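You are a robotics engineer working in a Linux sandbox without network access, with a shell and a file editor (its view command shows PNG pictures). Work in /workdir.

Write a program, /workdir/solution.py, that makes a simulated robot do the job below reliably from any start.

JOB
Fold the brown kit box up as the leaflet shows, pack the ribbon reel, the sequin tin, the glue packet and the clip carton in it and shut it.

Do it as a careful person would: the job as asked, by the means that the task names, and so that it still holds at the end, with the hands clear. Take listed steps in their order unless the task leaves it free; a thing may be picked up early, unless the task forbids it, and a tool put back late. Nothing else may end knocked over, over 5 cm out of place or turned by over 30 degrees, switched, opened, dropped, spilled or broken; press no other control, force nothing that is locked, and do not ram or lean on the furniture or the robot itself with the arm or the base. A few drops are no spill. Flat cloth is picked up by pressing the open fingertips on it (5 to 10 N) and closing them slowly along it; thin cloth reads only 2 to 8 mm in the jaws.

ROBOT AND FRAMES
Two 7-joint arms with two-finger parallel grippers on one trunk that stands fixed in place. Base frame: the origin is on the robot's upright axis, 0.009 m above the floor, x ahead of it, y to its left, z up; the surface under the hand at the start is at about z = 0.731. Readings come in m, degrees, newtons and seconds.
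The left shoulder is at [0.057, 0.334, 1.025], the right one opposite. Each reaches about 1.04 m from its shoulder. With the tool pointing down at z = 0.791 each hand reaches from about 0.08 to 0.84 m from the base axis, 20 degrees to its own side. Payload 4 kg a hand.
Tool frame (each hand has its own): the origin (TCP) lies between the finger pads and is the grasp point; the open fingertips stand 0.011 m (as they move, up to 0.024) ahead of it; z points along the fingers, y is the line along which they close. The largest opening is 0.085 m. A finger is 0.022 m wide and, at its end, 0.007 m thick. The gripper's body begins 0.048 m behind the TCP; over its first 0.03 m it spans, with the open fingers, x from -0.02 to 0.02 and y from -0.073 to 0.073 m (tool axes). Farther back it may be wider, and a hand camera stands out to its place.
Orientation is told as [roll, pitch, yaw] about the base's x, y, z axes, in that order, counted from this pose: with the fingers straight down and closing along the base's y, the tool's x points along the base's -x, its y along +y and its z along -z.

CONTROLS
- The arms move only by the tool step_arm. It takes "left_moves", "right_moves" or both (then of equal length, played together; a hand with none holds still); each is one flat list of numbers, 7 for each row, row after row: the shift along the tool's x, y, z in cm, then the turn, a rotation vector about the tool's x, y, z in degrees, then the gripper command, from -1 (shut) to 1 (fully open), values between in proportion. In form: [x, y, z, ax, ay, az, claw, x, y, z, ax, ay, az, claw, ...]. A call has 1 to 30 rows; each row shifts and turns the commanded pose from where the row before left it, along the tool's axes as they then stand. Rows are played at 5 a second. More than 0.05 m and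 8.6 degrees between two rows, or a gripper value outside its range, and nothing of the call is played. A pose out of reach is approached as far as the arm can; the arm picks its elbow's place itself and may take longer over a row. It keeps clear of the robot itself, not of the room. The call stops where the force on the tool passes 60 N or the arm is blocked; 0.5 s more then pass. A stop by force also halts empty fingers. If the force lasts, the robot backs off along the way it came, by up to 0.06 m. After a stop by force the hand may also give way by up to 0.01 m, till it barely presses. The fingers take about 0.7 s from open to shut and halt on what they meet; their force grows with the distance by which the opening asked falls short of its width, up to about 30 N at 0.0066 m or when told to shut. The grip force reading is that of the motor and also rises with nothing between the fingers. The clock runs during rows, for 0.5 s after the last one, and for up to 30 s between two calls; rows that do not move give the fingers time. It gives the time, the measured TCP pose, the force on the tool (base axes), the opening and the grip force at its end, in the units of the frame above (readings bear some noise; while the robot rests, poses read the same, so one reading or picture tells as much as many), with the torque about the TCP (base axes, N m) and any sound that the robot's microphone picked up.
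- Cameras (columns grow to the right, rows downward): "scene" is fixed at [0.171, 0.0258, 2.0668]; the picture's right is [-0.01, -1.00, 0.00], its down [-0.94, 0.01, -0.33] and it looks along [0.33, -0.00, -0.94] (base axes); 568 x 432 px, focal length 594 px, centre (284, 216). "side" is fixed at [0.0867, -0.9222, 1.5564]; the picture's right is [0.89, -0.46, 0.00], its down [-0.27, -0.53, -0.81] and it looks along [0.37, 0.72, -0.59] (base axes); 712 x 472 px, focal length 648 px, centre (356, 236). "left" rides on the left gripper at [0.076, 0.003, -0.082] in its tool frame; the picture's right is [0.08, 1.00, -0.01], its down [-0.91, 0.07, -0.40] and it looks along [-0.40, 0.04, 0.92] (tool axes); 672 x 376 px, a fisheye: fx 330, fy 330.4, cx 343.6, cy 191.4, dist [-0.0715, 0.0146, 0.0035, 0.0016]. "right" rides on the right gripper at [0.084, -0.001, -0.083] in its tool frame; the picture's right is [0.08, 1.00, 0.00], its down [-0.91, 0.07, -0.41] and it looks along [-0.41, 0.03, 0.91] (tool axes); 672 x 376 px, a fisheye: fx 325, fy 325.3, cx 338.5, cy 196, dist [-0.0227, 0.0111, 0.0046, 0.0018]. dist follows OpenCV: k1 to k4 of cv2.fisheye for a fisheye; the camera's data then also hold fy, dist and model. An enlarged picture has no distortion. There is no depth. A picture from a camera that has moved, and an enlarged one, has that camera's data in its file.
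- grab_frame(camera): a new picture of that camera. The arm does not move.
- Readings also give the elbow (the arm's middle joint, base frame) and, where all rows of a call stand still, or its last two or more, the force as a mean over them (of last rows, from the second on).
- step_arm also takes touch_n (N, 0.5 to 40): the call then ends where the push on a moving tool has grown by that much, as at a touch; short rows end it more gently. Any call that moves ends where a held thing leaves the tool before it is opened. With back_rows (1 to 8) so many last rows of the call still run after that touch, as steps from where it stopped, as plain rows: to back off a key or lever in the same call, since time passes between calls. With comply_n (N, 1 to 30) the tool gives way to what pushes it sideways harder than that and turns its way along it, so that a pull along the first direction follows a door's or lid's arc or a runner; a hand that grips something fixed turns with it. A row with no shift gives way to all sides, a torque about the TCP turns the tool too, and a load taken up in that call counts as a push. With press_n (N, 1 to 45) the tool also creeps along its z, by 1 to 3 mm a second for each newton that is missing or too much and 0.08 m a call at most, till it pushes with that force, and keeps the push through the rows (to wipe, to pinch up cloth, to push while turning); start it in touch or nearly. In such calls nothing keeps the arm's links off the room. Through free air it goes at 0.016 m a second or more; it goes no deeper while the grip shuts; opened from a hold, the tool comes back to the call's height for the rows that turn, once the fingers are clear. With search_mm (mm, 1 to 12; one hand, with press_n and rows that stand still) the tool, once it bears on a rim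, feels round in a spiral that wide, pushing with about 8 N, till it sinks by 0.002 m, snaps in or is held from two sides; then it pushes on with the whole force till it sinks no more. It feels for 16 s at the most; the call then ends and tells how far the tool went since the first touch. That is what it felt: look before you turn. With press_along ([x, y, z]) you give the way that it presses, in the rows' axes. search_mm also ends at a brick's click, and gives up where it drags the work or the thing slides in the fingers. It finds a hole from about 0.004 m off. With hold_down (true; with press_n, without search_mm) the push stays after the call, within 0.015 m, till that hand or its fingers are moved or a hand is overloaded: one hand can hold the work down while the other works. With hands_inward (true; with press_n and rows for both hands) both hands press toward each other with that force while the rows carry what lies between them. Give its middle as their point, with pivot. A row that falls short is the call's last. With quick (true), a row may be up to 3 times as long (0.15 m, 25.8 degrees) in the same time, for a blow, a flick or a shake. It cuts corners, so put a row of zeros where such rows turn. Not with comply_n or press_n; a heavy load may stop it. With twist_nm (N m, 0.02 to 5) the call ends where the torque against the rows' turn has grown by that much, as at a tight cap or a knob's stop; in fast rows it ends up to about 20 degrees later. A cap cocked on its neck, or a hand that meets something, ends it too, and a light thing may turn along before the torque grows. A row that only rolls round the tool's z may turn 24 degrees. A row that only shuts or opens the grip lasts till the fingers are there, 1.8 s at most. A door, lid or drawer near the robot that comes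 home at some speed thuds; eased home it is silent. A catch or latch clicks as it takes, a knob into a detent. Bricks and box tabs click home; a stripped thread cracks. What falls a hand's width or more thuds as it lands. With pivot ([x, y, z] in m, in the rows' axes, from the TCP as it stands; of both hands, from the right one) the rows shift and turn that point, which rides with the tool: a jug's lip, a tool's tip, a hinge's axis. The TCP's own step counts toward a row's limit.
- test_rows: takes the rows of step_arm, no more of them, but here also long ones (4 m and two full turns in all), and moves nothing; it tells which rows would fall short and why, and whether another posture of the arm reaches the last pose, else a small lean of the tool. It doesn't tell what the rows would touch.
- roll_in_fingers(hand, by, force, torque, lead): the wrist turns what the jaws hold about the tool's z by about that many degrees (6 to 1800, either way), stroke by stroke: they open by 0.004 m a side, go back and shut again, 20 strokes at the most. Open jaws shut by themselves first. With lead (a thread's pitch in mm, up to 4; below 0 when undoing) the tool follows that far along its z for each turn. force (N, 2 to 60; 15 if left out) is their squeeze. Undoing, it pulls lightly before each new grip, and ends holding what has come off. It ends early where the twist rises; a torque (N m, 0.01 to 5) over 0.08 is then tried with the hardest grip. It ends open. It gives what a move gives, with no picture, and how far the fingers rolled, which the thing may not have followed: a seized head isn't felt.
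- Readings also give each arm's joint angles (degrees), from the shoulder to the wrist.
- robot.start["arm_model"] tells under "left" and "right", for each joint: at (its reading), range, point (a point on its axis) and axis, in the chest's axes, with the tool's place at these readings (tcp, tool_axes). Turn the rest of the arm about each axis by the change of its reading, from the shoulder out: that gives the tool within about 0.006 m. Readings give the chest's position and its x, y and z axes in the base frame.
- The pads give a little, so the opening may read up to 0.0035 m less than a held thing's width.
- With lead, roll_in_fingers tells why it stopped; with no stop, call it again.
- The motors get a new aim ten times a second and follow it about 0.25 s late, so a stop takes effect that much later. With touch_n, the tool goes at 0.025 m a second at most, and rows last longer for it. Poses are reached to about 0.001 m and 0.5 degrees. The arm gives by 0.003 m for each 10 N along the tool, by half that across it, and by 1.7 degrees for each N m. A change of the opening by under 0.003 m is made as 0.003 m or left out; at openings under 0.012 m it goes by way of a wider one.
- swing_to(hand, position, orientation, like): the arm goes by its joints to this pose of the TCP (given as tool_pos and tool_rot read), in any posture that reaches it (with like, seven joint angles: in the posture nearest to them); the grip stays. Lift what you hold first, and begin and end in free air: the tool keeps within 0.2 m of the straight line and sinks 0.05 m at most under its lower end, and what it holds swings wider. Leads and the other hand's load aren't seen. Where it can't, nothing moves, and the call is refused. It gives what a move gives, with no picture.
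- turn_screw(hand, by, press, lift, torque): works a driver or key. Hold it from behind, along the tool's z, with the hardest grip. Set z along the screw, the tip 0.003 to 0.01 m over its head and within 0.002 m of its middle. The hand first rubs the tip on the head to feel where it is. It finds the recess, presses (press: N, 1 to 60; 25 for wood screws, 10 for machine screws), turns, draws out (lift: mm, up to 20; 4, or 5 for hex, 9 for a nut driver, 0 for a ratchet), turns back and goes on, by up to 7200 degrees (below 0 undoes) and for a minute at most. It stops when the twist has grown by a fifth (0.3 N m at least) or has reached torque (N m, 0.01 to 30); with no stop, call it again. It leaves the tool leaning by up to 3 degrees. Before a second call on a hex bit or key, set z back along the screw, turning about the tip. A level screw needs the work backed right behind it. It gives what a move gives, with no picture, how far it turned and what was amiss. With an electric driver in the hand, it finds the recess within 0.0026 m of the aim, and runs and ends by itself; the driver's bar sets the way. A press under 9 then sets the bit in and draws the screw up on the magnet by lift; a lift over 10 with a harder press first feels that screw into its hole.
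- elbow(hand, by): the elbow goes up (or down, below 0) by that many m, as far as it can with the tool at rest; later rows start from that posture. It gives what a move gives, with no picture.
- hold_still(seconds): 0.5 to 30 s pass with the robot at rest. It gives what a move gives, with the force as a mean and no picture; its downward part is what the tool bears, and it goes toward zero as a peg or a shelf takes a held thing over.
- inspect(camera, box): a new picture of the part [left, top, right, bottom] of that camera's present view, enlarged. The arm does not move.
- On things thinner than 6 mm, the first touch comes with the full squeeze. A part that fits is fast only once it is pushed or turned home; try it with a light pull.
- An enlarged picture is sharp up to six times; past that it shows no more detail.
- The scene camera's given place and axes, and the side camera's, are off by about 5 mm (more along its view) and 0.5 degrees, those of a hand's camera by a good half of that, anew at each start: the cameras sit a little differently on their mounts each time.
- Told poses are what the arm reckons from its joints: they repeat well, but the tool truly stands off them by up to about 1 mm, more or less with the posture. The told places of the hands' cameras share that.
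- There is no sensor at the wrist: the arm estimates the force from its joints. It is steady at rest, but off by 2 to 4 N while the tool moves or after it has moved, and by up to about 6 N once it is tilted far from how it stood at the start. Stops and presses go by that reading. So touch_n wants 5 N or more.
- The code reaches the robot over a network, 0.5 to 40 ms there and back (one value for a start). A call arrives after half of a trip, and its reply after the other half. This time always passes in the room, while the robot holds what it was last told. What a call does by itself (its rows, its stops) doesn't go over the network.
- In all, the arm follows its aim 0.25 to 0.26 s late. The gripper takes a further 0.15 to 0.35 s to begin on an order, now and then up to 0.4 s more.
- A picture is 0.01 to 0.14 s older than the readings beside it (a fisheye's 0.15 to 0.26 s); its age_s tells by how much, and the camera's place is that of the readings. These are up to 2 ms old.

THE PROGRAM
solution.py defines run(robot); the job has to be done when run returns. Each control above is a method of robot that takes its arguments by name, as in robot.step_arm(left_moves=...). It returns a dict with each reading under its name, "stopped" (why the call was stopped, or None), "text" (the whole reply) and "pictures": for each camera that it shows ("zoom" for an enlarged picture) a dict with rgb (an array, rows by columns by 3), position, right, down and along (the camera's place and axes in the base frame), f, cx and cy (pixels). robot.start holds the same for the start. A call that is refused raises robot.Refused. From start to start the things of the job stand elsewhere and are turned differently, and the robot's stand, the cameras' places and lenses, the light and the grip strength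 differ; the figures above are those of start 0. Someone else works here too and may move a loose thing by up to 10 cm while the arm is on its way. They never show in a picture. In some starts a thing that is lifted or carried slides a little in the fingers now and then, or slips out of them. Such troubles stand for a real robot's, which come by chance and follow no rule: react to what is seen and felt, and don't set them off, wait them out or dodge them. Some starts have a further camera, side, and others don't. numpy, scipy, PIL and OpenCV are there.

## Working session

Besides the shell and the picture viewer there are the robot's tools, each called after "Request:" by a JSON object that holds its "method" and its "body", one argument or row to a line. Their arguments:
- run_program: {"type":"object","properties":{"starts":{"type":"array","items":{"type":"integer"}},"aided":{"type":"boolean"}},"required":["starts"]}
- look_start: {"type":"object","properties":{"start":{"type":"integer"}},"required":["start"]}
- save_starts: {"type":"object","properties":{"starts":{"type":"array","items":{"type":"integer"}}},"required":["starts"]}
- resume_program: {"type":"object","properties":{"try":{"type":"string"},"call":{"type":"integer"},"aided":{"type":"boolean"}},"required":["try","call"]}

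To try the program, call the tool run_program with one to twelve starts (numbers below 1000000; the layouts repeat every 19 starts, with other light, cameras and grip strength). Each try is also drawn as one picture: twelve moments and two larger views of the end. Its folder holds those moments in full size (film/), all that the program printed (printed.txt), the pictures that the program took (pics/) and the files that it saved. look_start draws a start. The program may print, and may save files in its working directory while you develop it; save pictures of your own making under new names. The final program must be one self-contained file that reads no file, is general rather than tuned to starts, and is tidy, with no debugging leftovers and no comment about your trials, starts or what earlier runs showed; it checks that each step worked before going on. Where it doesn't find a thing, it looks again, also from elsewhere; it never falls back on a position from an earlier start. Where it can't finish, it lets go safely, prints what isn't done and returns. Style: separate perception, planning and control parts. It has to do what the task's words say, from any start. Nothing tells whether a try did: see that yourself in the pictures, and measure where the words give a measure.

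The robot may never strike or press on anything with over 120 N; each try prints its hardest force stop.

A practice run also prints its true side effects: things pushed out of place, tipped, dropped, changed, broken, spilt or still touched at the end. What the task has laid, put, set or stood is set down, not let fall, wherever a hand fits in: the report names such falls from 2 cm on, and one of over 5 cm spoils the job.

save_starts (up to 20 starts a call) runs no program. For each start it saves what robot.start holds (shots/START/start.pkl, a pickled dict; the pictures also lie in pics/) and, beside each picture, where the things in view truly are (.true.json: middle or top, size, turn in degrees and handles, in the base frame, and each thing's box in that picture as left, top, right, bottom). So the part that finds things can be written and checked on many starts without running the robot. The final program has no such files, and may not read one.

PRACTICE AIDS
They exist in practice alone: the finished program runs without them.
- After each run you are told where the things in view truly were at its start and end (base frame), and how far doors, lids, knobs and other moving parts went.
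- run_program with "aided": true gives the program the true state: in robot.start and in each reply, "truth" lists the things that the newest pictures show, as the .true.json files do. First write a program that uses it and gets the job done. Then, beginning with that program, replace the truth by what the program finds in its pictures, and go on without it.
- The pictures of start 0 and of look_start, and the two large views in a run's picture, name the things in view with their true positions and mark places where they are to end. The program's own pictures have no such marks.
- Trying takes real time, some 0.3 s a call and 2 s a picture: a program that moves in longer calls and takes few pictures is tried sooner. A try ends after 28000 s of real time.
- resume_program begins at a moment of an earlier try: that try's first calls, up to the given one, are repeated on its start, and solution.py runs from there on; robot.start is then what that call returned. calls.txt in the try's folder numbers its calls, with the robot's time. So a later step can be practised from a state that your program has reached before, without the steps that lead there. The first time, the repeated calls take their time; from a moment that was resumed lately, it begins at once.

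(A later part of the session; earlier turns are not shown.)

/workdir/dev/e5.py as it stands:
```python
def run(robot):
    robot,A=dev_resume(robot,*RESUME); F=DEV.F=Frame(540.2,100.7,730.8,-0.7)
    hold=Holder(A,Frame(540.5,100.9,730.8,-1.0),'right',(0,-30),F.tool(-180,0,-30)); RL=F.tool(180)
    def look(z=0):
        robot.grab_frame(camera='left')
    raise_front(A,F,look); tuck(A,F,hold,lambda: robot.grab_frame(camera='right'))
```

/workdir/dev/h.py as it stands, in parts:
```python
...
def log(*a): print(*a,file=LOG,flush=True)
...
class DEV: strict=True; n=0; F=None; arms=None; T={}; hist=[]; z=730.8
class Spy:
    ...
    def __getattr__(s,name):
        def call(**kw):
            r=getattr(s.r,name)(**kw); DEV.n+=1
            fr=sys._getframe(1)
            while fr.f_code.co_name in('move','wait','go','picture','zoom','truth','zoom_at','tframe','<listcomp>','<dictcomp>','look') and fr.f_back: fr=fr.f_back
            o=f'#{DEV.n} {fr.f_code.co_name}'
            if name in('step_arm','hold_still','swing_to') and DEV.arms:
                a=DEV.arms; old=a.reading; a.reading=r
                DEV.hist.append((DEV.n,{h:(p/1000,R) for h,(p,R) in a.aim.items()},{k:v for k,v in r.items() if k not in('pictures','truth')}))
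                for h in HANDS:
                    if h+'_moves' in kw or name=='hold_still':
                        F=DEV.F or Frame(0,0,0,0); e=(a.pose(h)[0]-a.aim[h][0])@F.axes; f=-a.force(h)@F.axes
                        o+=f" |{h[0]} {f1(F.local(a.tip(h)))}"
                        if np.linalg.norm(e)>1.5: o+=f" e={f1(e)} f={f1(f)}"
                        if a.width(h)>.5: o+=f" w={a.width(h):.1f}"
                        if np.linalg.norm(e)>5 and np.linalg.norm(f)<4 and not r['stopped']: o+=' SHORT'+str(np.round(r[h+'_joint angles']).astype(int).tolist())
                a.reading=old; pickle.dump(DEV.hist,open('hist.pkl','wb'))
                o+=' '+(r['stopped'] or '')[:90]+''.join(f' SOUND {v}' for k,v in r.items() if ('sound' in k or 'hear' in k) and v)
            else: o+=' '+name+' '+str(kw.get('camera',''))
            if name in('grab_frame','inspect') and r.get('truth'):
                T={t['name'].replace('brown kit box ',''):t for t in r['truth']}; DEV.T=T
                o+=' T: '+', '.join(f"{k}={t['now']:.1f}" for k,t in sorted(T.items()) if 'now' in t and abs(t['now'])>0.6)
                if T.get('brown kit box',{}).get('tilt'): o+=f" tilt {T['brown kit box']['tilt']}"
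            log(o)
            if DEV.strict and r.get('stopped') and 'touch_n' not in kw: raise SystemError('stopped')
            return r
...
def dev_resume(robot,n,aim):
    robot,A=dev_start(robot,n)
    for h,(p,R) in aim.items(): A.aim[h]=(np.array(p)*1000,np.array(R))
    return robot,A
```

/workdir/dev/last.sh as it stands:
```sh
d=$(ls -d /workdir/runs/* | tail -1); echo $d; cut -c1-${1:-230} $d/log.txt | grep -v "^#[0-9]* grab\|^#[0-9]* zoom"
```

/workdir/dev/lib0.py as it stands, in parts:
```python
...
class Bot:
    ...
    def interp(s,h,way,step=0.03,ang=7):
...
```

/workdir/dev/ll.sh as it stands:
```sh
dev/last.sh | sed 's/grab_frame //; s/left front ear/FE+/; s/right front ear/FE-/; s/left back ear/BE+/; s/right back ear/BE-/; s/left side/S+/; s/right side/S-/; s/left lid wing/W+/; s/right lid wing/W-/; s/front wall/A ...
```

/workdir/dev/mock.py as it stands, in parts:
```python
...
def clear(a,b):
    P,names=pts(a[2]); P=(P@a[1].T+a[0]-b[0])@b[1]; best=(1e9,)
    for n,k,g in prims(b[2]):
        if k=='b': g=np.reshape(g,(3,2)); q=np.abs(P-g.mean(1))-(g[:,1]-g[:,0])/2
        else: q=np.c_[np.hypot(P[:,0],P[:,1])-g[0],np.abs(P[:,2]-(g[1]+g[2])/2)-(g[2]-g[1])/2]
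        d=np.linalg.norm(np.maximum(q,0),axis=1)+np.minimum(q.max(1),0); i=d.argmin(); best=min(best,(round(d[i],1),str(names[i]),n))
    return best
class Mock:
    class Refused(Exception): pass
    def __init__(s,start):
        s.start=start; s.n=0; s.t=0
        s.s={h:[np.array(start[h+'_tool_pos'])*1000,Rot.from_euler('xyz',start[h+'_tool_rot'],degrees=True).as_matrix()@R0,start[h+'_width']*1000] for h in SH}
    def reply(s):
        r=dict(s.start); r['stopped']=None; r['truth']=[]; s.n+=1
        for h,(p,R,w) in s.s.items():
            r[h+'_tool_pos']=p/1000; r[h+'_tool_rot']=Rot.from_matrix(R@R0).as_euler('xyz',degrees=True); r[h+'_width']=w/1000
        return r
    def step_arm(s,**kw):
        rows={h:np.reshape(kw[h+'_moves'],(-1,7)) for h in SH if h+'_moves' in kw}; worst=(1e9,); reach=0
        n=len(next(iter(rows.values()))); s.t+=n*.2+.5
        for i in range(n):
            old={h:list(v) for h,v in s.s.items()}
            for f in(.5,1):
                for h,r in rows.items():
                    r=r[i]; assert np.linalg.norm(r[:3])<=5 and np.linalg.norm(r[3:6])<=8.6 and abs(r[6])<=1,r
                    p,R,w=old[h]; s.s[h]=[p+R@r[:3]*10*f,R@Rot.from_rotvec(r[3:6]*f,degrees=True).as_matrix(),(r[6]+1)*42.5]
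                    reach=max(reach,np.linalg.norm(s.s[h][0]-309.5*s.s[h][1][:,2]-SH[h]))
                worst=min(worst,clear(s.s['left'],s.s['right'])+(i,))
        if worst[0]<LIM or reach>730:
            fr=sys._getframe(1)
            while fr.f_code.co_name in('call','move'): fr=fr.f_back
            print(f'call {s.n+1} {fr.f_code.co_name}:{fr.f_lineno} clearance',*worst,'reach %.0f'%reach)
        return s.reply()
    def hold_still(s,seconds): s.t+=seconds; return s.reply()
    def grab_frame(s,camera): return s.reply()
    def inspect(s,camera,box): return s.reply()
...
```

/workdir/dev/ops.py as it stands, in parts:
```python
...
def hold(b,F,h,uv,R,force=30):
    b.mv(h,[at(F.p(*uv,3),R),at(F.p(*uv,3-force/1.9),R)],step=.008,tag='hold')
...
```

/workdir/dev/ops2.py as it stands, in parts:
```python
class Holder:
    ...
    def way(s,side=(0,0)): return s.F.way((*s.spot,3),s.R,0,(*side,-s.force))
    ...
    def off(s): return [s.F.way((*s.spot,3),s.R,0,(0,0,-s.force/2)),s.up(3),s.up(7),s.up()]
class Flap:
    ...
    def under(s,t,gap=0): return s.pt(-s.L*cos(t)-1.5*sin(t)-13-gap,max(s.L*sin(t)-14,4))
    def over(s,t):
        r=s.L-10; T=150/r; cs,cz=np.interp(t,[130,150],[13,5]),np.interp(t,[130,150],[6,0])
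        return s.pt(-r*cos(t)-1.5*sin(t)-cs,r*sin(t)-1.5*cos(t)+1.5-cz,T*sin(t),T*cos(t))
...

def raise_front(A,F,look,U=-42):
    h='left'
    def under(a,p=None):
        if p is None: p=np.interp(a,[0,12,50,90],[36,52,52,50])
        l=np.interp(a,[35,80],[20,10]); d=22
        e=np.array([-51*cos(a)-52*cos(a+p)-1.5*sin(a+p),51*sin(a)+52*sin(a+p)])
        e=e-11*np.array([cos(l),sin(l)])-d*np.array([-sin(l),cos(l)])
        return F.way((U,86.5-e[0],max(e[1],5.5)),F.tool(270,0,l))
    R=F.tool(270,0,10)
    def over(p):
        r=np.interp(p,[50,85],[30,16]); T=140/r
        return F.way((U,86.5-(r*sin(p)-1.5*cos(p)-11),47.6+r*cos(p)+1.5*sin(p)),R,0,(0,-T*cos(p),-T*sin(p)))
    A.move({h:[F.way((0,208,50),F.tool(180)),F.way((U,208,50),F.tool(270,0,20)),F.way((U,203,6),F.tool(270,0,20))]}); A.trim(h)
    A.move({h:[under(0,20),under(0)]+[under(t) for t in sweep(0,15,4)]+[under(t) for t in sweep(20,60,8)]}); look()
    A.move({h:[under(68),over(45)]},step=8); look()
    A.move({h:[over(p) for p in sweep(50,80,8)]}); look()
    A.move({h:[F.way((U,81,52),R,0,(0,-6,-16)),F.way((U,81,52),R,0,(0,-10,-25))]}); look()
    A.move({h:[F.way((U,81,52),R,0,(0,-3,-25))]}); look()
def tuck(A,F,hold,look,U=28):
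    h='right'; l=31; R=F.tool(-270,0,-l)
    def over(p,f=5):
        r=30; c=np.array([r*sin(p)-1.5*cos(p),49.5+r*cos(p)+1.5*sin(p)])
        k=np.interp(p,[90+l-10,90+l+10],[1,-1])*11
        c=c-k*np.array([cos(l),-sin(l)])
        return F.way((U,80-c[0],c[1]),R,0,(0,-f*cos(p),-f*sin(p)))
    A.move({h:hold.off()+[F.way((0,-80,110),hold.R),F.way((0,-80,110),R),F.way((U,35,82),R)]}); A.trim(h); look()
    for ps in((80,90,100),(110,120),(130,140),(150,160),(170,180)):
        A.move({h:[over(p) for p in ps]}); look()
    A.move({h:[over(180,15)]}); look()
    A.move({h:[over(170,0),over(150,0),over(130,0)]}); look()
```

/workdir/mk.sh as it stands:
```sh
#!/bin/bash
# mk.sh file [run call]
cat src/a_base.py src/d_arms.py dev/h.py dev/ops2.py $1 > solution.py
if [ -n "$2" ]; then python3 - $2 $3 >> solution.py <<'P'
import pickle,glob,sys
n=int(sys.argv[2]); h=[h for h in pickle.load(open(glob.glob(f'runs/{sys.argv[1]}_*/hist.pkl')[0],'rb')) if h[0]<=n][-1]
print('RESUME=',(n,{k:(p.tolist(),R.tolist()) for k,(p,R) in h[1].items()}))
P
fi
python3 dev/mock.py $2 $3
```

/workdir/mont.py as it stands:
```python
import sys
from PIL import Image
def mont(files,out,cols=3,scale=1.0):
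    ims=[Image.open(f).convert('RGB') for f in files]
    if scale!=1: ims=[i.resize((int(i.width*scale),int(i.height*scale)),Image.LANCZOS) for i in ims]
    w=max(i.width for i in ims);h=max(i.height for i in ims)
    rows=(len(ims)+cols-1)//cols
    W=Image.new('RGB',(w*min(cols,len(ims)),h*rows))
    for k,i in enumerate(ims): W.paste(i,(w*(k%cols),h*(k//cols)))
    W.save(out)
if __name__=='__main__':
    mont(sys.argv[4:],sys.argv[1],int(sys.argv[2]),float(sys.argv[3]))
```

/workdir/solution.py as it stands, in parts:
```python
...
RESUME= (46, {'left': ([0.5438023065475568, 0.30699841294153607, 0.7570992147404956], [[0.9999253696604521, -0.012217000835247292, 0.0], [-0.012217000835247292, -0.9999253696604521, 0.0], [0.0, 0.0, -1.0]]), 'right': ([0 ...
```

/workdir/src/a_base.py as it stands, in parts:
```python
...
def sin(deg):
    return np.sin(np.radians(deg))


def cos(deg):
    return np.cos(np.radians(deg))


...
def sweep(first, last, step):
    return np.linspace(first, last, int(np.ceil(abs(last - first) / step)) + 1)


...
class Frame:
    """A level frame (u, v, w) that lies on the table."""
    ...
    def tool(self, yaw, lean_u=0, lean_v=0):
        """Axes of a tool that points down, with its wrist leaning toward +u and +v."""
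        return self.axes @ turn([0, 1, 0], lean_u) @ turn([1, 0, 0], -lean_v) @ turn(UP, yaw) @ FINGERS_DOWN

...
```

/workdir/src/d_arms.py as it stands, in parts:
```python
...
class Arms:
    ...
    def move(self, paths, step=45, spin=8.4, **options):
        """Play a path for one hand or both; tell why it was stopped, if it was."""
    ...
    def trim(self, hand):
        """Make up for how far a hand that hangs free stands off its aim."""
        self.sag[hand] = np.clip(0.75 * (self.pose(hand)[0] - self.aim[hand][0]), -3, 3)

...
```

```bash
cd /workdir && python3 - <<'E'
s=open('dev/ops2.py').read()
a=s.index("    A.move({h:[under(68),over(45)]"); b=s.index("def tuck")
s=s[:a]+'''    def cn(v,z,fv=0,fz=0): return F.way((U,v+10.8,z-1.9),R,0,(0,fv,fz))
    A.move({h:[cn(92,60,-2)]},step=6); look()
    A.move({h:[cn(83,60,-4)]},step=4); look()
    A.move({h:[cn(76,60,-8,-4)],'right':[hold.way((0,5))]},step=4); look()
    A.move({h:[cn(66,60,-8,-5)]},step=4); look()
    A.move({h:[cn(64,54,-5,-8)]},step=4); look()
    A.move({h:[cn(64,54,-7,-20)]},step=4); look()
'''+s[b:]
s=s.replace("def raise_front(A,F,look","def raise_front(A,F,hold,look")
open('dev/ops2.py','w').write(s)
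E
sed -i 's/raise_front(A,F,look)/raise_front(A,F,hold,look)/' dev/e5.py; sed -i "s/if h+'_moves' in kw or name=='hold_still':/if h+'_moves' in kw or np.linalg.norm(np.subtract(r[h+'_tool_pos'],old[h+'_tool_pos']))>.0015:/" dev/h.py
./mk.sh dev/e5.py 025 49 >/dev/null;  python3 - <<'E'
s=open('/workdir/dev/ops2.py').read()
s=s.replace("    A.move({h:[F.way((0,208,50)","    if DEV.n<49: A.move({h:[F.way((0,208,50)").replace("    A.move({h:[under(0,20)","    if DEV.n<49: A.move({h:[under(0,20)")
open('/workdir/dev/ops2.py','w').write(s)
E
./mk.sh dev/e5.py 023 46
```

```text
call 18 tuck:298 clearance 7.6 base link2 0 reach 602
call 20 tuck:298 clearance 9.0 link2 link1 0 reach 601
call 26 tuck:298 clearance 8.1 link1 link1 1 reach 605
call 28 tuck:299 clearance 8.1 link1 link1 0 reach 605
call 30 tuck:300 clearance 9.7 link1 link1 0 reach 603
mock ok: calls 31 time 24
```

Request:
{"method": "resume_program", "body": {
  "try": "runs/023_start0",
  "call": 46,
  "aided": true
}}

```text
start 0: the program crashed; ended at 107 s after 24 calls; force stops 1, the hardest at 64 N; side effects: kit box inner is still touched; picture: runs/026_start0/film.png
truly, at the start (base frame, m): brown kit box middle [0.594, 0.102, 0.732], turned 177.0 degrees; ribbon reel middle [0.512, 0.345, 0.74], turned -66.0 degrees; brown kit box inside top [0.594, 0.1, 0.734], turned 177.0 degrees; sequin tin middle [0.617, 0.333, 0.74], turned -93.0 degrees; glue packet middle [0.485, -0.352, 0.74], turned -113.0 degrees; clip carton middle [0.649, -0.341, 0.739], turned -75.0 degrees; brown kit box lid flap middle [0.58, -0.215, 0.732], turned to 0.0 degrees (shut 90.0, open 0.0); brown kit box right lid wing middle [0.489, -0.113, 0.732], turned to 0.0 degrees (shut 90.0, open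 0.0); brown kit box lid middle [0.585, -0.114, 0.732], turned to 0.0 degrees (shut 90.0, open 0.0); brown kit box right front ear middle [0.494, 0.219, 0.732], turned to -0.0 degrees (shut 90.0, open 0.0); brown kit box left lid wing middle [0.68, -0.121, 0.732], turned to 0.0 degrees (shut 90.0, open 0.0); brown kit box right back ear middle [0.484, -0.003, 0.732], turned to 0.0 degrees (shut 90.0, open 0.0); brown kit box inner wall middle [0.602, 0.267, 0.732], turned to 0.0 degrees (shut 90.0, open 0.0); brown kit box wall top middle [0.6, 0.24, 0.732], turned to -0.0 degrees (shut 90.0, open 0.0); brown kit box back wall middle [0.589, -0.009, 0.732], turned to -0.0 degrees (shut 90.0, open 0.0); brown kit box front wall middle [0.599, 0.213, 0.732], turned to -0.0 degrees (shut 90.0, open 0.0)
truly, at the end (base frame, m): brown kit box middle [0.541, 0.101, 0.732], turned 179.0 degrees; ribbon reel middle [0.512, 0.345, 0.74], turned -66.0 degrees; brown kit box inside top [0.541, 0.099, 0.734], turned 179.0 degrees; sequin tin middle [0.617, 0.333, 0.74], turned -93.0 degrees; glue packet middle [0.485, -0.352, 0.74], turned -113.0 degrees; clip carton middle [0.649, -0.341, 0.739], turned -75.0 degrees; brown kit box inner wall middle [0.541, 0.159, 0.787], turned to 71.4 degrees (shut 90.0, open 0.0); brown kit box wall top middle [0.541, 0.183, 0.783], turned to 14.4 degrees (shut 90.0, open 0.0); brown kit box right front ear middle [0.481, 0.174, 0.761], turned to 111.2 degrees (shut 90.0, open 0.0); brown kit box left front ear middle [0.601, 0.173, 0.761], turned to 111.4 degrees (shut 90.0, open 0.0); brown kit box front wall middle [0.541, 0.186, 0.756], turned to 93.6 degrees (shut 90.0, open 0.0); brown kit box left side middle [0.627, 0.1, 0.756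], turned to 77.6 degrees (shut 90.0, open 0.0); brown kit box right side middle [0.454, 0.102, 0.756], turned to 77.6 degrees (shut 90.0, open 0.0); brown kit box left back ear middle [0.626, -0.01, 0.756], turned to 0.1 degrees (shut 90.0, open 0.0); brown kit box back wall middle [0.539, -0.01, 0.732], turned to -0.0 degrees (shut 90.0, open 0.0); brown kit box right back ear middle [0.453, -0.009, 0.756], turned to 0.0 degrees (shut 90.0, open 0.0)
truly, parts that move: brown kit box lid flap turns from 90 (shut) to 0 (open) degrees: 0 at the start, 0 to 0 on the way, 0 at the end; brown kit box right lid wing turns from 90 (shut) to 0 (open) degrees: 0 at the start, 0 to 0 on the way, 0 at the end; brown kit box lid turns from 90 (shut) to 0 (open) degrees: 0 at the start, 0 to 0 on the way, 0 at the end; brown kit box right front ear turns from 90 (shut) to 0 (open) degrees: -0 at the start, -0 to 119.8 on the way, 111.2 at the end; brown kit box left lid wing turns from 90 (shut) to 0 (open) degrees: 0 at the start, 0 to 0 on the way, 0 at the end; brown kit box right back ear turns from 90 (shut) to 0 (open) degrees: 0 at the start, 0 to 0 on the way, 0 at the end; brown kit box inner wall turns from 90 (shut) to 0 (open) degrees: 0 at the start, 0 to 71.4 on the way, 71.4 at the end; brown kit box wall top turns from 90 (shut) to 0 (open) degrees: -0 at the start, -0 to 16.9 on the way, 14.4 at the end
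Traceback (most recent call last):
  File "solution.py", line 306, in run
    raise_front(A,F,hold,look); tuck(A,F,hold,lambda: robot.grab_frame(camera='right'))
                                ~~~~^^^^^^^^^^^^^^^^^^^^^^^^^^^^^^^^^^^^^^^^^^^^^^^^^^^
  File "solution.py", line 298, in tuck
    A.move({h:[over(p) for p in ps]}); look()
    ~~~~~~^^^^^^^^^^^^^^^^^^^^^^^^^^^
  File "solution.py", line 146, in move
    self.reading = self.robot.step_arm(**rows, **options)
                   ~~~~~~~~~~~~~~~~~~~^^^^^^^^^^^^^^^^^^^
  File "solution.py", line 192, in call
    if DEV.strict and r.get('stopped') and 'touch_n' not in kw: raise SystemError('stopped')
                                                                ^^^^^^^^^^^^^^^^^^^^^^^^^^^^
SystemError: stopped
```

```bash
cd /workdir && dev/ll.sh | sed 's/FE-=[^ ]* //; s/S-=[^ ]* //'
```

```text
/workdir/runs/026_start0
#47 raise_front |l -43.4,203.3,5.8 
#48 raise_front |l -41.7,99.7,70.7 e=-0.6,0.5,2.0 f=-0.7,-4.6,-0.9 
#49 raise_front left T: A=70.8, C=48.3, FE+=83.7, S+=75.7, B=10.7
#50 raise_front |l -40.4,101.3,63.2 e=0.8,0.3,4.7 f=0.2,-2.5,-5.5 
#51 raise_front left T: A=66.8, C=65.4, FE+=82.5, S+=75.7, B=13.8
#52 raise_front |l -40.4,91.0,61.9 e=0.8,0.4,3.3 f=-1.4,-3.7,-2.8 
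#53 raise_front left T: A=75.6, C=69.0, FE+=85.1, S+=75.1, B=13.2
#54 raise_front |l -40.4,81.1,61.1 e=1.8,0.1,3.8 f=-3.3,-3.2,-3.1 |r 0.8,-29.3,3.0 e=6.8,0.6,19.9 f=2.8,5.5,-31.0 
#55 raise_front left T: A=85.3, C=67.7, FE+=91.9, S+=74.9, B=11.5
#56 raise_front |l -40.9,72.9,60.6 e=1.7,1.9,3.7 f=-3.0,-5.9,-1.5 
#57 raise_front left T: A=93.2, C=62.4, FE+=102.2, S+=75.3, B=10.3
#58 raise_front |l -40.8,72.4,59.2 e=2.2,1.0,9.8 f=-0.1,-5.0,-14.3 
#59 raise_front left T: A=93.4, C=63.4, FE+=102.9, S+=75.5, B=11.6
#60 raise_front |l -40.9,72.0,58.7 e=5.0,1.1,14.1 f=-1.7,-5.4,-21.7 
#61 raise_front left T: A=93.5, C=63.6, FE+=103.6, S+=75.9, B=12.8
#62 tuck |l -40.9,70.1,58.6 e=5.0,-0.9,14.0 f=-1.6,-2.3,-21.3 |r 27.0,35.8,81.8 
#63 <lambda> right T: A=95.3, C=61.8, FE+=114.7, S+=75.5, B=14.2
#64 tuck |r 29.1,59.2,63.9 e=1.4,0.1,16.6 f=5.4,8.0,-20.1 
#65 <lambda> right T: A=95.8, C=67.2, FE+=115.9, S+=75.7, B=13.5
#66 tuck |r 29.6,60.1,62.7 e=2.1,4.6,29.5 f=8.2,5.7,-34.4 
#67 <lambda> right T: A=95.8, C=68.1, FE+=116.9, S+=76.5, B=14.4
#68 tuck |r 29.6,60.0,61.8 e=2.2,7.0,41.6 f=13.0,8.1,-51.4 
#69 <lambda> right T: A=95.7, C=67.5, FE+=117.8, S+=77.4, B=16.9
#70 tuck |r 29.7,62.1,63.1 e=2.3,-0.6,47.1 f=3.1,1.5,-3.1 stopped in row 2 (right hand): the force on the tool passed its limit at 64 N (the reading
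```

```bash
cd /workdir
python3 - <<'E'
s=open('dev/ops2.py').read()
s=s[:s.index("def raise_front(")]+'''def raise_front(A,F,hold,look,U=-58):
    h='left'
    def under(a,p=None):
        if p is None: p=np.interp(a,[0,12,50,90],[36,52,54,54])
        l=np.interp(a,[35,80],[20,0]); d=22
        e=np.array([-54*cos(a)-49*cos(a+p)-1.5*sin(a+p),1.5+54*sin(a)+49*sin(a+p)])
        if a+p+l<90: e=e-d*np.array([-sin(l),cos(l)])
        else: e=e-d*np.array([-cos(a+p),sin(a+p)])
        e=e-11*np.array([cos(l),sin(l)])
        return F.way((U,86.5-e[0],max(e[1],5.5)),F.tool(270,0,l),0,(0,-2.5,0))
    R=F.tool(270)
    def over(p):
        r=30; T=130/r; c=np.array([r*sin(p)-1.5*cos(p),56+r*cos(p)+1.5*sin(p)])
        l=np.interp(p,[55,100],[0,-25]); c=c-11*np.array([cos(l),sin(l)])
        return F.way((U,87.5-c[0],c[1]),F.tool(270,0,l),0,(0,-T*max(cos(p),0),-T))
    A.move({h:[F.way((0,208,50),F.tool(180)),F.way((U,208,50),F.tool(270,0,20)),F.way((U,203,6),F.tool(270,0,20))]}); A.trim(h)
    A.move({h:[under(0,20),under(0)]+[under(t) for t in sweep(0,15,4)]+[under(t) for t in sweep(20,84,8)]}); look()
'''
open('/tmp/x.py','w').write(s)
E
```

```text
(no output)
```

```bash
cd /workdir && python3 - <<'E'
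s=open('dev/ops2.py').read()
s=s[:s.index("def raise_front(")]+'''def raise_front(A,F,hold,look,U=45):
    h='left'
    def under(a,p=None):
        if p is None: p=np.interp(a,[0,12,50,90],[36,52,54,54])
        l=np.interp(a,[25,75],[20,0]); d=np.interp(a,[20,80],[21,11])
        e=np.array([-54*cos(a)-49*cos(a+p)-1.5*sin(a+p),1.5+54*sin(a)+49*sin(a+p)-1.5*cos(a+p)])
        if a+p+l<90: e=e-d*np.array([-sin(l),cos(l)])
        else: e=e-d*np.array([-cos(a+p),sin(a+p)])
        k=np.interp(a+p+l,[125,150],[1,0])
        e=e-(5+8*k)*np.array([cos(l),sin(l)])-6*k*(a+p+l>90)*np.array([-sin(l),cos(l)])
        return F.way((U,86.5-e[0],max(e[1],4)),F.tool(180,0,l),0,(0,-2.5,0))
    def over(p):
        r=np.interp(p,[85,95],[38,28]); k=np.interp(p,[85,95],[5,-5]); T=130/r
        c=np.array([r*sin(p)-1.5*cos(p)-k,56+r*cos(p)+1.5*sin(p)])
        return F.way((U,87.5-c[0],c[1]+1),F.tool(180,np.interp(p,[55,100],[0,7])),0,(0,-T*max(cos(p),0),-T))
    A.move({h:[F.way((0,212,30),F.tool(180)),F.way((U,212,30),F.tool(180,0,20)),F.way((U,206,5),F.tool(180,0,20))]}); A.trim(h)
    A.move({h:[under(0,20),under(0)]+[under(t) for t in sweep(0,15,4)]+[under(t) for t in sweep(20,84,8)]}); look()
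    for ps in((55,62,70),(80,90),(100,110),(120,),(128,135)):
        A.move({h:[over(p) for p in ps]}); look()
def tuck(A,F,hold,look,U=-45):
    h='right'; R=F.tool(0,-8)
    def pt(z,w,gap=0): return F.way((U,88+gap-w/2,z),R,w)
    A.move({h:hold.off()+[F.way((-30,-100,110),F.tool(-170)),F.way((-30,-100,110),F.tool(-90)),F.way((U,-100,110),R,50),pt(85,50,7)]}); A.trim(h); look()
    A.move({h:[pt(55,50,7),pt(26,50,5)]},step=8); look()
    for ws in((42,34),(26,18)):
        A.move({h:[pt(24,w,0) for w in ws for _ in(0,1)]}); look()
    A.move({h:[pt(24,10,0)]*2}); look()
    A.move({h:[pt(24,2,-4)]*2}); look()
    RL=F.tool(180,7)
    A.move({'left':[F.way((45,50,65),RL),F.way((45,82,65),RL),F.way((45,82,52),RL,0,(0,0,-10))]},step=10); look()
    A.move({'left':[F.way((45,82,52),RL,0,(0,0,-25))]},step=10); look()
    A.move({'left':[F.way((45,82,65),RL)]}); A.move({h:[pt(24,25,7)]*3}); look()
'''
open('dev/ops2.py','w').write(s)
s=open('dev/mock.py').read()
s=s.replace("class Mock:","""def forearm(h,p,R):
    w=p-309.5*R[:,2]; d=w-SH[h]; L=min(np.linalg.norm(d),734); d=d/np.linalg.norm(d); a=(421**2-314**2+L*L)/(2*L); r=np.sqrt(max(421**2-a*a,0))
    side=np.cross([0,0,1],d); side/=np.linalg.norm(side); up=np.cross(d,side); e=SH[h]+a*d+r*(up*.7+side*.71*(1 if h=='left' else -1))
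    return np.vstack([np.linspace(e,w,16),np.linspace(w,p-145*R[:,2],9)])
class Mock:""").replace("worst=min(worst,clear(s.s['left'],s.s['right'])+(i,))","worst=min(worst,clear(s.s['left'],s.s['right'])+(i,),(round(np.linalg.norm(forearm('left',*s.s['left'][:2])[:,None]-forearm('right',*s.s['right'][:2]),axis=2).min()-95,1),'arm','arm',i))")
open('dev/mock.py','w').write(s)
E
./mk.sh dev/e5.py 023 46
```

```text
call 14 tuck:290 clearance 9.9 link2 link2 2 reach 582
mock ok: calls 33 time 29
```

Request:
{"method": "resume_program", "body": {
  "try": "runs/023_start0",
  "call": 46,
  "aided": true
}}

```text
start 0: the program ran to its end; ended at 118 s after 33 calls; force stops 0; side effects: kit box front is still touched; kit box inner is still touched; picture: runs/027_start0/film.png
truly, at the start (base frame, m): brown kit box middle [0.594, 0.102, 0.732], turned 177.0 degrees; ribbon reel middle [0.512, 0.345, 0.74], turned -66.0 degrees; brown kit box inside top [0.594, 0.1, 0.734], turned 177.0 degrees; sequin tin middle [0.617, 0.333, 0.74], turned -93.0 degrees; glue packet middle [0.485, -0.352, 0.74], turned -113.0 degrees; clip carton middle [0.649, -0.341, 0.739], turned -75.0 degrees; brown kit box lid flap middle [0.58, -0.215, 0.732], turned to 0.0 degrees (shut 90.0, open 0.0); brown kit box right lid wing middle [0.489, -0.113, 0.732], turned to 0.0 degrees (shut 90.0, open 0.0); brown kit box lid middle [0.585, -0.114, 0.732], turned to 0.0 degrees (shut 90.0, open 0.0); brown kit box right front ear middle [0.494, 0.219, 0.732], turned to -0.0 degrees (shut 90.0, open 0.0); brown kit box left lid wing middle [0.68, -0.121, 0.732], turned to 0.0 degrees (shut 90.0, open 0.0); brown kit box right back ear middle [0.484, -0.003, 0.732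], turned to 0.0 degrees (shut 90.0, open 0.0); brown kit box inner wall middle [0.602, 0.267, 0.732], turned to 0.0 degrees (shut 90.0, open 0.0); brown kit box wall top middle [0.6, 0.24, 0.732], turned to -0.0 degrees (shut 90.0, open 0.0); brown kit box back wall middle [0.589, -0.009, 0.732], turned to -0.0 degrees (shut 90.0, open 0.0); brown kit box front wall middle [0.599, 0.213, 0.732], turned to -0.0 degrees (shut 90.0, open 0.0)
truly, at the end (base frame, m): brown kit box middle [0.541, 0.107, 0.732], turned 179.0 degrees; ribbon reel middle [0.512, 0.345, 0.74], turned -66.0 degrees; brown kit box inside top [0.541, 0.105, 0.734], turned 179.0 degrees; sequin tin middle [0.617, 0.333, 0.74], turned -93.0 degrees; glue packet middle [0.485, -0.352, 0.74], turned -113.0 degrees; clip carton middle [0.649, -0.341, 0.739], turned -75.0 degrees; brown kit box right front ear middle [0.489, 0.191, 0.758], turned to 89.4 degrees (shut 90.0, open 0.0); brown kit box wall top middle [0.543, 0.193, 0.783], turned to 43.6 degrees (shut 90.0, open 0.0); brown kit box inner wall middle [0.542, 0.178, 0.765], turned to 106.2 degrees (shut 90.0, open 0.0); brown kit box front wall middle [0.543, 0.194, 0.756], turned to 88.3 degrees (shut 90.0, open 0.0); brown kit box left front ear middle [0.596, 0.19, 0.758], turned to 89.4 degrees (shut 90.0, open 0.0); brown kit box right side middle [0.458, 0.108, 0.756], turned to 87.0 degrees (shut 90.0, open 0.0); brown kit box left side middle [0.624, 0.106, 0.756], turned to 87.0 degrees (shut 90.0, open 0.0); brown kit box right back ear middle [0.456, -0.002, 0.756], turned to 0.0 degrees (shut 90.0, open 0.0); brown kit box left back ear middle [0.622, -0.005, 0.756], turned to 0.1 degrees (shut 90.0, open 0.0); brown kit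 box back wall middle [0.539, -0.004, 0.732], turned to -0.0 degrees (shut 90.0, open 0.0)
truly, parts that move: brown kit box lid flap turns from 90 (shut) to 0 (open) degrees: 0 at the start, 0 to 0 on the way, 0 at the end; brown kit box right lid wing turns from 90 (shut) to 0 (open) degrees: 0 at the start, 0 to 0 on the way, 0 at the end; brown kit box lid turns from 90 (shut) to 0 (open) degrees: 0 at the start, 0 to 0 on the way, 0 at the end; brown kit box right front ear turns from 90 (shut) to 0 (open) degrees: -0 at the start, -0 to 103.9 on the way, 89.4 at the end; brown kit box left lid wing turns from 90 (shut) to 0 (open) degrees: 0 at the start, 0 to 0 on the way, 0 at the end; brown kit box right back ear turns from 90 (shut) to 0 (open) degrees: 0 at the start, 0 to 0 on the way, 0 at the end; brown kit box inner wall turns from 90 (shut) to 0 (open) degrees: 0 at the start, 0 to 125.9 on the way, 106.2 at the end; brown kit box wall top turns from 90 (shut) to 0 (open) degrees: -0 at the start, -0 to 59 on the way, 43.6 at the end
```

```bash
cd /workdir && dev/ll.sh | sed 's/FE-=[^ ]* //; s/S-=[^ ]* //'
```

```text
/workdir/runs/027_start0
#47 raise_front |l 44.0,206.8,4.6 
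#48 raise_front |l 44.6,71.6,79.1 
#49 raise_front left T: A=88.6, C=39.1, FE+=89.2, S+=75.2, B=7.0
#50 raise_front |l 44.7,56.4,70.8 
#51 raise_front left T: A=93.3, C=51.5, FE+=102.5, S+=75.3, B=11.5
#52 raise_front |l 44.9,53.8,64.8 e=0.2,-0.5,8.4 f=3.4,-2.5,-15.2 
#53 raise_front left T: A=93.5, C=60.6, FE+=103.2, S+=75.3, B=13.0
#54 raise_front |l 44.9,53.2,62.4 e=0.3,-2.2,16.0 f=7.4,-1.9,-27.2 
#55 raise_front left T: A=93.6, C=66.6, FE+=103.8, S+=76.1, B=12.1
#56 raise_front |l 45.0,53.1,60.3 e=0.3,-4.1,18.4 f=8.6,-0.6,-30.9 
#57 raise_front left T: A=93.4, C=70.8, FE+=104.1, S+=76.8, B=11.6
#58 raise_front |l 45.1,53.3,58.1 e=0.3,-7.9,22.3 f=9.4,3.4,-36.3 
#59 raise_front left T: A=93.2, C=76.4, FE+=103.9, S+=77.7, B=10.3
#60 tuck |l 45.4,55.4,51.5 e=0.7,-5.8,15.7 f=4.7,2.9,-25.3 |r -45.7,-99.6,110.0 w=49.9 
#61 tuck |l 45.1,59.5,38.1 e=0.6,-1.9,2.3 f=-2.3,0.7,-5.4 |r -45.3,69.6,84.9 w=49.9 
#62 <lambda> right T: A=89.7, C=119.6, FE+=89.6, S+=84.6, B=13.2
#63 tuck |r -46.1,68.3,26.0 w=49.9 
#64 <lambda> right T: A=89.7, C=120.3, FE+=89.6, S+=84.6, B=12.8
#65 tuck |l 44.7,60.2,36.2 |r -46.1,72.2,24.9 e=-1.2,0.8,0.9 f=0.0,-2.7,1.3 w=33.9 
#66 <lambda> right T: A=89.9, C=123.0, FE+=89.6, S+=85.0, B=14.4
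#67 tuck |l 44.4,62.2,35.0 |r -46.2,80.6,24.8 e=-1.2,1.3,0.6 f=0.7,-0.5,-0.6 w=21.8 
#68 <lambda> right T: A=90.4, C=125.9, FE+=89.9, S+=86.3, B=26.1
#69 tuck |r -45.9,83.3,24.7 w=16.0 
#70 <lambda> right T: A=90.5, C=125.6, FE+=89.9, S+=86.8, B=37.7
#71 tuck |r -45.9,83.5,24.6 w=11.7 
#72 <lambda> right T: A=90.5, C=123.5, FE+=89.9, S+=87.3, B=49.5
#73 tuck |l 44.6,80.2,54.0 e=1.3,-1.8,7.4 f=-0.3,2.0,-13.8 
#74 <lambda> right T: A=90.6, C=121.2, FE+=90.0, S+=87.7, B=58.1
#75 tuck |l 44.8,79.7,53.2 e=5.0,-3.4,15.3 f=-0.5,3.0,-24.9 
#76 <lambda> right T: A=90.5, C=120.5, FE+=90.0, S+=87.8, B=58.8
#77 tuck |l 45.3,82.5,64.3 
#78 tuck |r -45.5,83.5,25.4 e=-0.5,0.5,1.4 f=0.3,-1.6,-2.1 w=25.4 
#79 <lambda> right T: A=88.3, C=106.2, FE+=89.4, S+=87.0, B=43.6
```

```bash
cd /workdir && cat > dev/e6.py <<'E'
def run(robot):
    robot,A=dev_resume(robot,*RESUME); F=DEV.F=Frame(540.2,100.7,730.8,-0.7)
    look=lambda: robot.grab_frame(camera='right')
    h='right'; R=F.tool(0,-8); RL=F.tool(180,7)
    def pt(z,w): return F.way((-45,83.5,z),R,w)
    for w in(6,9.5,12.5):
        A.move({h:[pt(24,w)]*3}); log(A.reading['text'][-200:].split('\n')[-1]); look()
    A.move({'left':[F.way((45,82,52),RL,0,(0,0,-38))]},step=10); look()
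    A.move({h:[pt(24,6)]*3}); look()
    A.move({'left':[F.way((45,82,65),RL)]}); A.move({h:[pt(24,40)]*3}); look()
    pickle.dump(DEV.hist,open('hist.pkl','wb'))
E
./mk.sh dev/e6.py 027 75
```

```text
mock ok: calls 13 time 7
```

Request:
{"method": "resume_program", "body": {
  "try": "runs/027_start0",
  "call": 75,
  "aided": true
}}

```text
start 0: the program ran to its end; ended at 125 s after 13 calls; force stops 0; side effects: kit box inner is still touched; picture: runs/028_start0/film.png
truly, at the start (base frame, m): brown kit box middle [0.594, 0.102, 0.732], turned 177.0 degrees; ribbon reel middle [0.512, 0.345, 0.74], turned -66.0 degrees; brown kit box inside top [0.594, 0.1, 0.734], turned 177.0 degrees; sequin tin middle [0.617, 0.333, 0.74], turned -93.0 degrees; glue packet middle [0.485, -0.352, 0.74], turned -113.0 degrees; clip carton middle [0.649, -0.341, 0.739], turned -75.0 degrees; brown kit box lid flap middle [0.58, -0.215, 0.732], turned to 0.0 degrees (shut 90.0, open 0.0); brown kit box right lid wing middle [0.489, -0.113, 0.732], turned to 0.0 degrees (shut 90.0, open 0.0); brown kit box lid middle [0.585, -0.114, 0.732], turned to 0.0 degrees (shut 90.0, open 0.0); brown kit box right front ear middle [0.494, 0.219, 0.732], turned to -0.0 degrees (shut 90.0, open 0.0); brown kit box left lid wing middle [0.68, -0.121, 0.732], turned to 0.0 degrees (shut 90.0, open 0.0); brown kit box right back ear middle [0.484, -0.003, 0.732], turned to 0.0 degrees (shut 90.0, open 0.0); brown kit box inner wall middle [0.602, 0.267, 0.732], turned to 0.0 degrees (shut 90.0, open 0.0); brown kit box wall top middle [0.6, 0.24, 0.732], turned to -0.0 degrees (shut 90.0, open 0.0); brown kit box back wall middle [0.589, -0.009, 0.732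], turned to -0.0 degrees (shut 90.0, open 0.0); brown kit box front wall middle [0.599, 0.213, 0.732], turned to -0.0 degrees (shut 90.0, open 0.0)
truly, at the end (base frame, m): brown kit box middle [0.542, 0.105, 0.732], turned 179.0 degrees; ribbon reel middle [0.512, 0.345, 0.74], turned -66.0 degrees; brown kit box inside top [0.542, 0.103, 0.734], turned 179.0 degrees; sequin tin middle [0.617, 0.333, 0.74], turned -93.0 degrees; glue packet middle [0.485, -0.352, 0.74], turned -113.0 degrees; clip carton middle [0.649, -0.341, 0.739], turned -75.0 degrees; brown kit box right front ear middle [0.489, 0.189, 0.758], turned to 89.3 degrees (shut 90.0, open 0.0); brown kit box wall top middle [0.543, 0.191, 0.782], turned to 51.7 degrees (shut 90.0, open 0.0); brown kit box inner wall middle [0.542, 0.174, 0.766], turned to 93.2 degrees (shut 90.0, open 0.0); brown kit box front wall middle [0.543, 0.192, 0.756], turned to 87.3 degrees (shut 90.0, open 0.0); brown kit box left front ear middle [0.596, 0.188, 0.758], turned to 89.3 degrees (shut 90.0, open 0.0); brown kit box right side middle [0.459, 0.105, 0.756], turned to 87.0 degrees (shut 90.0, open 0.0); brown kit box left side middle [0.624, 0.104, 0.756], turned to 87.0 degrees (shut 90.0, open 0.0); brown kit box right back ear middle [0.458, -0.005, 0.756], turned to 0.0 degrees (shut 90.0, open 0.0); brown kit box left back ear middle [0.623, -0.007, 0.756], turned to 0.1 degrees (shut 90.0, open 0.0); brown kit box back wall middle [0.541, -0.006, 0.732], turned to -0.0 degrees (shut 90.0, open 0.0)
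truly, parts that move: brown kit box lid flap turns from 90 (shut) to 0 (open) degrees: 0 at the start, 0 to 0 on the way, 0 at the end; brown kit box right lid wing turns from 90 (shut) to 0 (open) degrees: 0 at the start, 0 to 0 on the way, 0 at the end; brown kit box lid turns from 90 (shut) to 0 (open) degrees: 0 at the start, 0 to 0 on the way, 0 at the end; brown kit box right front ear turns from 90 (shut) to 0 (open) degrees: -0 at the start, -0 to 103.9 on the way, 89.3 at the end; brown kit box left lid wing turns from 90 (shut) to 0 (open) degrees: 0 at the start, 0 to 0 on the way, 0 at the end; brown kit box right back ear turns from 90 (shut) to 0 (open) degrees: 0 at the start, 0 to 0 on the way, 0 at the end; brown kit box inner wall turns from 90 (shut) to 0 (open) degrees: 0 at the start, 0 to 125.9 on the way, 93.2 at the end; brown kit box wall top turns from 90 (shut) to 0 (open) degrees: -0 at the start, -0 to 72.6 on the way, 51.7 at the end
```

```bash
cd /workdir && dev/ll.sh | sed 's/FE-=[^ ]* //; s/S-=[^ ]* //' | grep -v chest;  python3 mont.py pics/a.png 2 0.8 $(ls $(ls -d runs/* | tail -1)/pics/*right.png | tail -2)
```

```text
/workdir/runs/028_start0
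#76 run |r -45.9,84.2,24.6 w=9.4 
#77 <lambda> right T: A=90.5, C=119.1, FE+=90.0, S+=87.9, B=60.3
#78 run |r -46.6,84.1,24.7 e=-1.5,0.5,0.7 f=1.4,0.3,0.8 w=13.3 
#79 <lambda> right T: A=89.2, C=99.6, FE+=89.7, S+=88.2, B=72.5
#80 run |r -46.3,83.8,24.4 w=13.3 
#81 <lambda> right T: A=89.2, C=99.8, FE+=89.7, S+=88.2, B=72.4
#82 run |l 44.7,80.4,51.5 e=8.5,-4.0,21.3 f=-3.9,4.1,-31.5 
#83 <lambda> right T: A=89.2, C=99.6, FE+=89.7, S+=88.2, B=72.6
#84 run |r -46.3,84.2,24.4 e=-1.3,0.7,0.5 f=1.0,-2.3,1.0 w=12.5 
#85 <lambda> right T: A=89.4, C=103.0, FE+=89.8, S+=88.2, B=70.9
#86 run |l 44.8,82.2,64.3 |r -44.2,82.8,24.4 w=9.4 
#87 run |r -45.8,83.6,24.8 w=41.0 
#88 <lambda> right T: A=87.3, C=93.2, FE+=89.3, S+=87.0, B=51.7
```

```bash
cd /workdir && cat > dev/e6.py <<'E'
def run(robot):
    robot,A=dev_resume(robot,*RESUME); F=DEV.F=Frame(540.2,100.7,730.8,-0.7)
    look=lambda: robot.grab_frame(camera='right')
    h='right'; R=F.tool(0,-8); RL=F.tool(180,7)
    def pt(z,w): return F.way((-45,83.5,z),R,w)
    A.move({h:[pt(24,15)]*3+[pt(16,15)]}); look()
    for i in range(3):
        A.move({h:[pt(15.7,0)]*2}); log(A.reading['right_grip_force'],[l for l in A.reading['text'].split('\n') if not l.startswith(('left_','right_','chest','time'))],[k for k in A.reading if not k.startswith(('left_','right_','chest','time'))]); look()
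    A.move({'left':[F.way((45,82,52),RL,0,(0,0,-42))]},step=10); look()
    A.move({'left':[F.way((45,82,65),RL)]}); A.move({h:[pt(16,40)]*3}); look()
E
./mk.sh dev/e6.py 027 75
```

```text
mock ok: calls 13 time 7
```

Request:
{"method": "resume_program", "body": {
  "try": "runs/027_start0",
  "call": 75,
  "aided": true
}}

```text
start 0: the program ran to its end; ended at 124 s after 13 calls; force stops 0; side effects: the hand isn't clear of kit box; picture: runs/029_start0/film.png
truly, at the start (base frame, m): brown kit box middle [0.594, 0.102, 0.732], turned 177.0 degrees; ribbon reel middle [0.512, 0.345, 0.74], turned -66.0 degrees; brown kit box inside top [0.594, 0.1, 0.734], turned 177.0 degrees; sequin tin middle [0.617, 0.333, 0.74], turned -93.0 degrees; glue packet middle [0.485, -0.352, 0.74], turned -113.0 degrees; clip carton middle [0.649, -0.341, 0.739], turned -75.0 degrees; brown kit box lid flap middle [0.58, -0.215, 0.732], turned to 0.0 degrees (shut 90.0, open 0.0); brown kit box right lid wing middle [0.489, -0.113, 0.732], turned to 0.0 degrees (shut 90.0, open 0.0); brown kit box lid middle [0.585, -0.114, 0.732], turned to 0.0 degrees (shut 90.0, open 0.0); brown kit box right front ear middle [0.494, 0.219, 0.732], turned to -0.0 degrees (shut 90.0, open 0.0); brown kit box left lid wing middle [0.68, -0.121, 0.732], turned to 0.0 degrees (shut 90.0, open 0.0); brown kit box right back ear middle [0.484, -0.003, 0.732], turned to 0.0 degrees (shut 90.0, open 0.0); brown kit box inner wall middle [0.602, 0.267, 0.732], turned to 0.0 degrees (shut 90.0, open 0.0); brown kit box wall top middle [0.6, 0.24, 0.732], turned to -0.0 degrees (shut 90.0, open 0.0); brown kit box back wall middle [0.589, -0.009, 0.732], turned to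 -0.0 degrees (shut 90.0, open 0.0); brown kit box front wall middle [0.599, 0.213, 0.732], turned to -0.0 degrees (shut 90.0, open 0.0)
truly, at the end (base frame, m): brown kit box middle [0.542, 0.102, 0.732], turned 179.0 degrees; ribbon reel middle [0.512, 0.345, 0.74], turned -66.0 degrees; brown kit box inside top [0.542, 0.1, 0.734], turned 179.0 degrees; sequin tin middle [0.617, 0.333, 0.74], turned -93.0 degrees; glue packet middle [0.485, -0.352, 0.74], turned -113.0 degrees; clip carton middle [0.649, -0.341, 0.739], turned -75.0 degrees; brown kit box right front ear middle [0.49, 0.186, 0.757], turned to 89.6 degrees (shut 90.0, open 0.0); brown kit box inner wall middle [0.543, 0.182, 0.759], turned to 108.1 degrees (shut 90.0, open 0.0); brown kit box wall top middle [0.543, 0.185, 0.781], turned to 70.6 degrees (shut 90.0, open 0.0); brown kit box front wall middle [0.543, 0.189, 0.756], turned to 89.8 degrees (shut 90.0, open 0.0); brown kit box left front ear middle [0.596, 0.185, 0.757], turned to 89.6 degrees (shut 90.0, open 0.0); brown kit box right side middle [0.46, 0.103, 0.756], turned to 88.4 degrees (shut 90.0, open 0.0); brown kit box left side middle [0.624, 0.101, 0.756], turned to 88.4 degrees (shut 90.0, open 0.0); brown kit box right back ear middle [0.459, -0.008, 0.756], turned to 0.0 degrees (shut 90.0, open 0.0); brown kit box back wall middle [0.541, -0.009, 0.732], turned to -0.0 degrees (shut 90.0, open 0.0); brown kit box left back ear middle [0.623, -0.009, 0.756], turned to 0.1 degrees (shut 90.0, open 0.0)
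truly, parts that move: brown kit box lid flap turns from 90 (shut) to 0 (open) degrees: 0 at the start, 0 to 0 on the way, 0 at the end; brown kit box right lid wing turns from 90 (shut) to 0 (open) degrees: 0 at the start, 0 to 0 on the way, 0 at the end; brown kit box lid turns from 90 (shut) to 0 (open) degrees: 0 at the start, 0 to 0 on the way, 0 at the end; brown kit box right front ear turns from 90 (shut) to 0 (open) degrees: -0 at the start, -0 to 90 on the way, 89.6 at the end; brown kit box left lid wing turns from 90 (shut) to 0 (open) degrees: 0 at the start, 0 to 0 on the way, 0 at the end; brown kit box right back ear turns from 90 (shut) to 0 (open) degrees: 0 at the start, 0 to 0 on the way, 0 at the end; brown kit box inner wall turns from 90 (shut) to 0 (open) degrees: 0 at the start, 0 to 120.6 on the way, 108.1 at the end; brown kit box wall top turns from 90 (shut) to 0 (open) degrees: -0 at the start, -0 to 74.2 on the way, 70.6 at the end
```

```bash
cd /workdir && dev/ll.sh | sed 's/FE-=[^ ]* //; s/S-=[^ ]* //'
```

```text
/workdir/runs/029_start0
#76 run |l 44.8,80.6,51.8 e=5.0,-2.5,13.9 f=-1.6,2.7,-22.0 |r -46.2,83.7,18.8 e=-1.1,0.2,2.8 f=-0.0,2.2,-0.7 w=15.2 
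#77 <lambda> right T: A=89.1, C=98.8, FE+=89.7, S+=88.2, B=73.0
#78 run |r -46.9,84.8,16.2 e=-1.8,1.2,0.7 f=1.6,-2.2,-0.5 w=9.7 
29.3 ["right joints allow a turn about the tool's z of: [330.0, -70.0]"] ['stopped', 'text', "right joints allow a turn about the tool's z of", 'truth', 'pictures']
#79 <lambda> right T: A=90.0, C=107.4, FE+=89.6, S+=88.5, B=72.9
#80 run |r -46.9,84.8,16.2 e=-1.8,1.2,0.7 f=3.9,-2.4,0.3 w=9.4 
29.9 ["right joints allow a turn about the tool's z of: [330.0, -70.0]"] ['stopped', 'text', "right joints allow a turn about the tool's z of", 'truth', 'pictures']
#81 <lambda> right T: A=90.0, C=107.0, FE+=89.6, S+=88.5, B=73.2
#82 run |r -46.8,85.0,16.1 e=-1.8,1.4,0.6 f=2.0,-1.8,0.5 w=9.4 
30.5 ["right joints allow a turn about the tool's z of: [330.0, -70.0]"] ['stopped', 'text', "right joints allow a turn about the tool's z of", 'truth', 'pictures']
#83 <lambda> right T: A=90.0, C=106.6, FE+=89.6, S+=88.5, B=73.7
#84 run |l 44.9,79.6,51.1 e=9.6,-5.1,23.2 f=-4.8,4.8,-34.2 
#85 <lambda> right T: A=90.0, C=106.1, FE+=89.6, S+=88.5, B=74.2
#86 run |l 44.9,82.5,63.3 e=0.1,0.5,-1.7 f=-1.7,0.3,0.0 
#87 run |r -45.9,84.1,16.8 w=40.6 
#88 <lambda> right T: A=89.8, C=108.1, FE+=89.6, S+=88.4, B=70.6
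```

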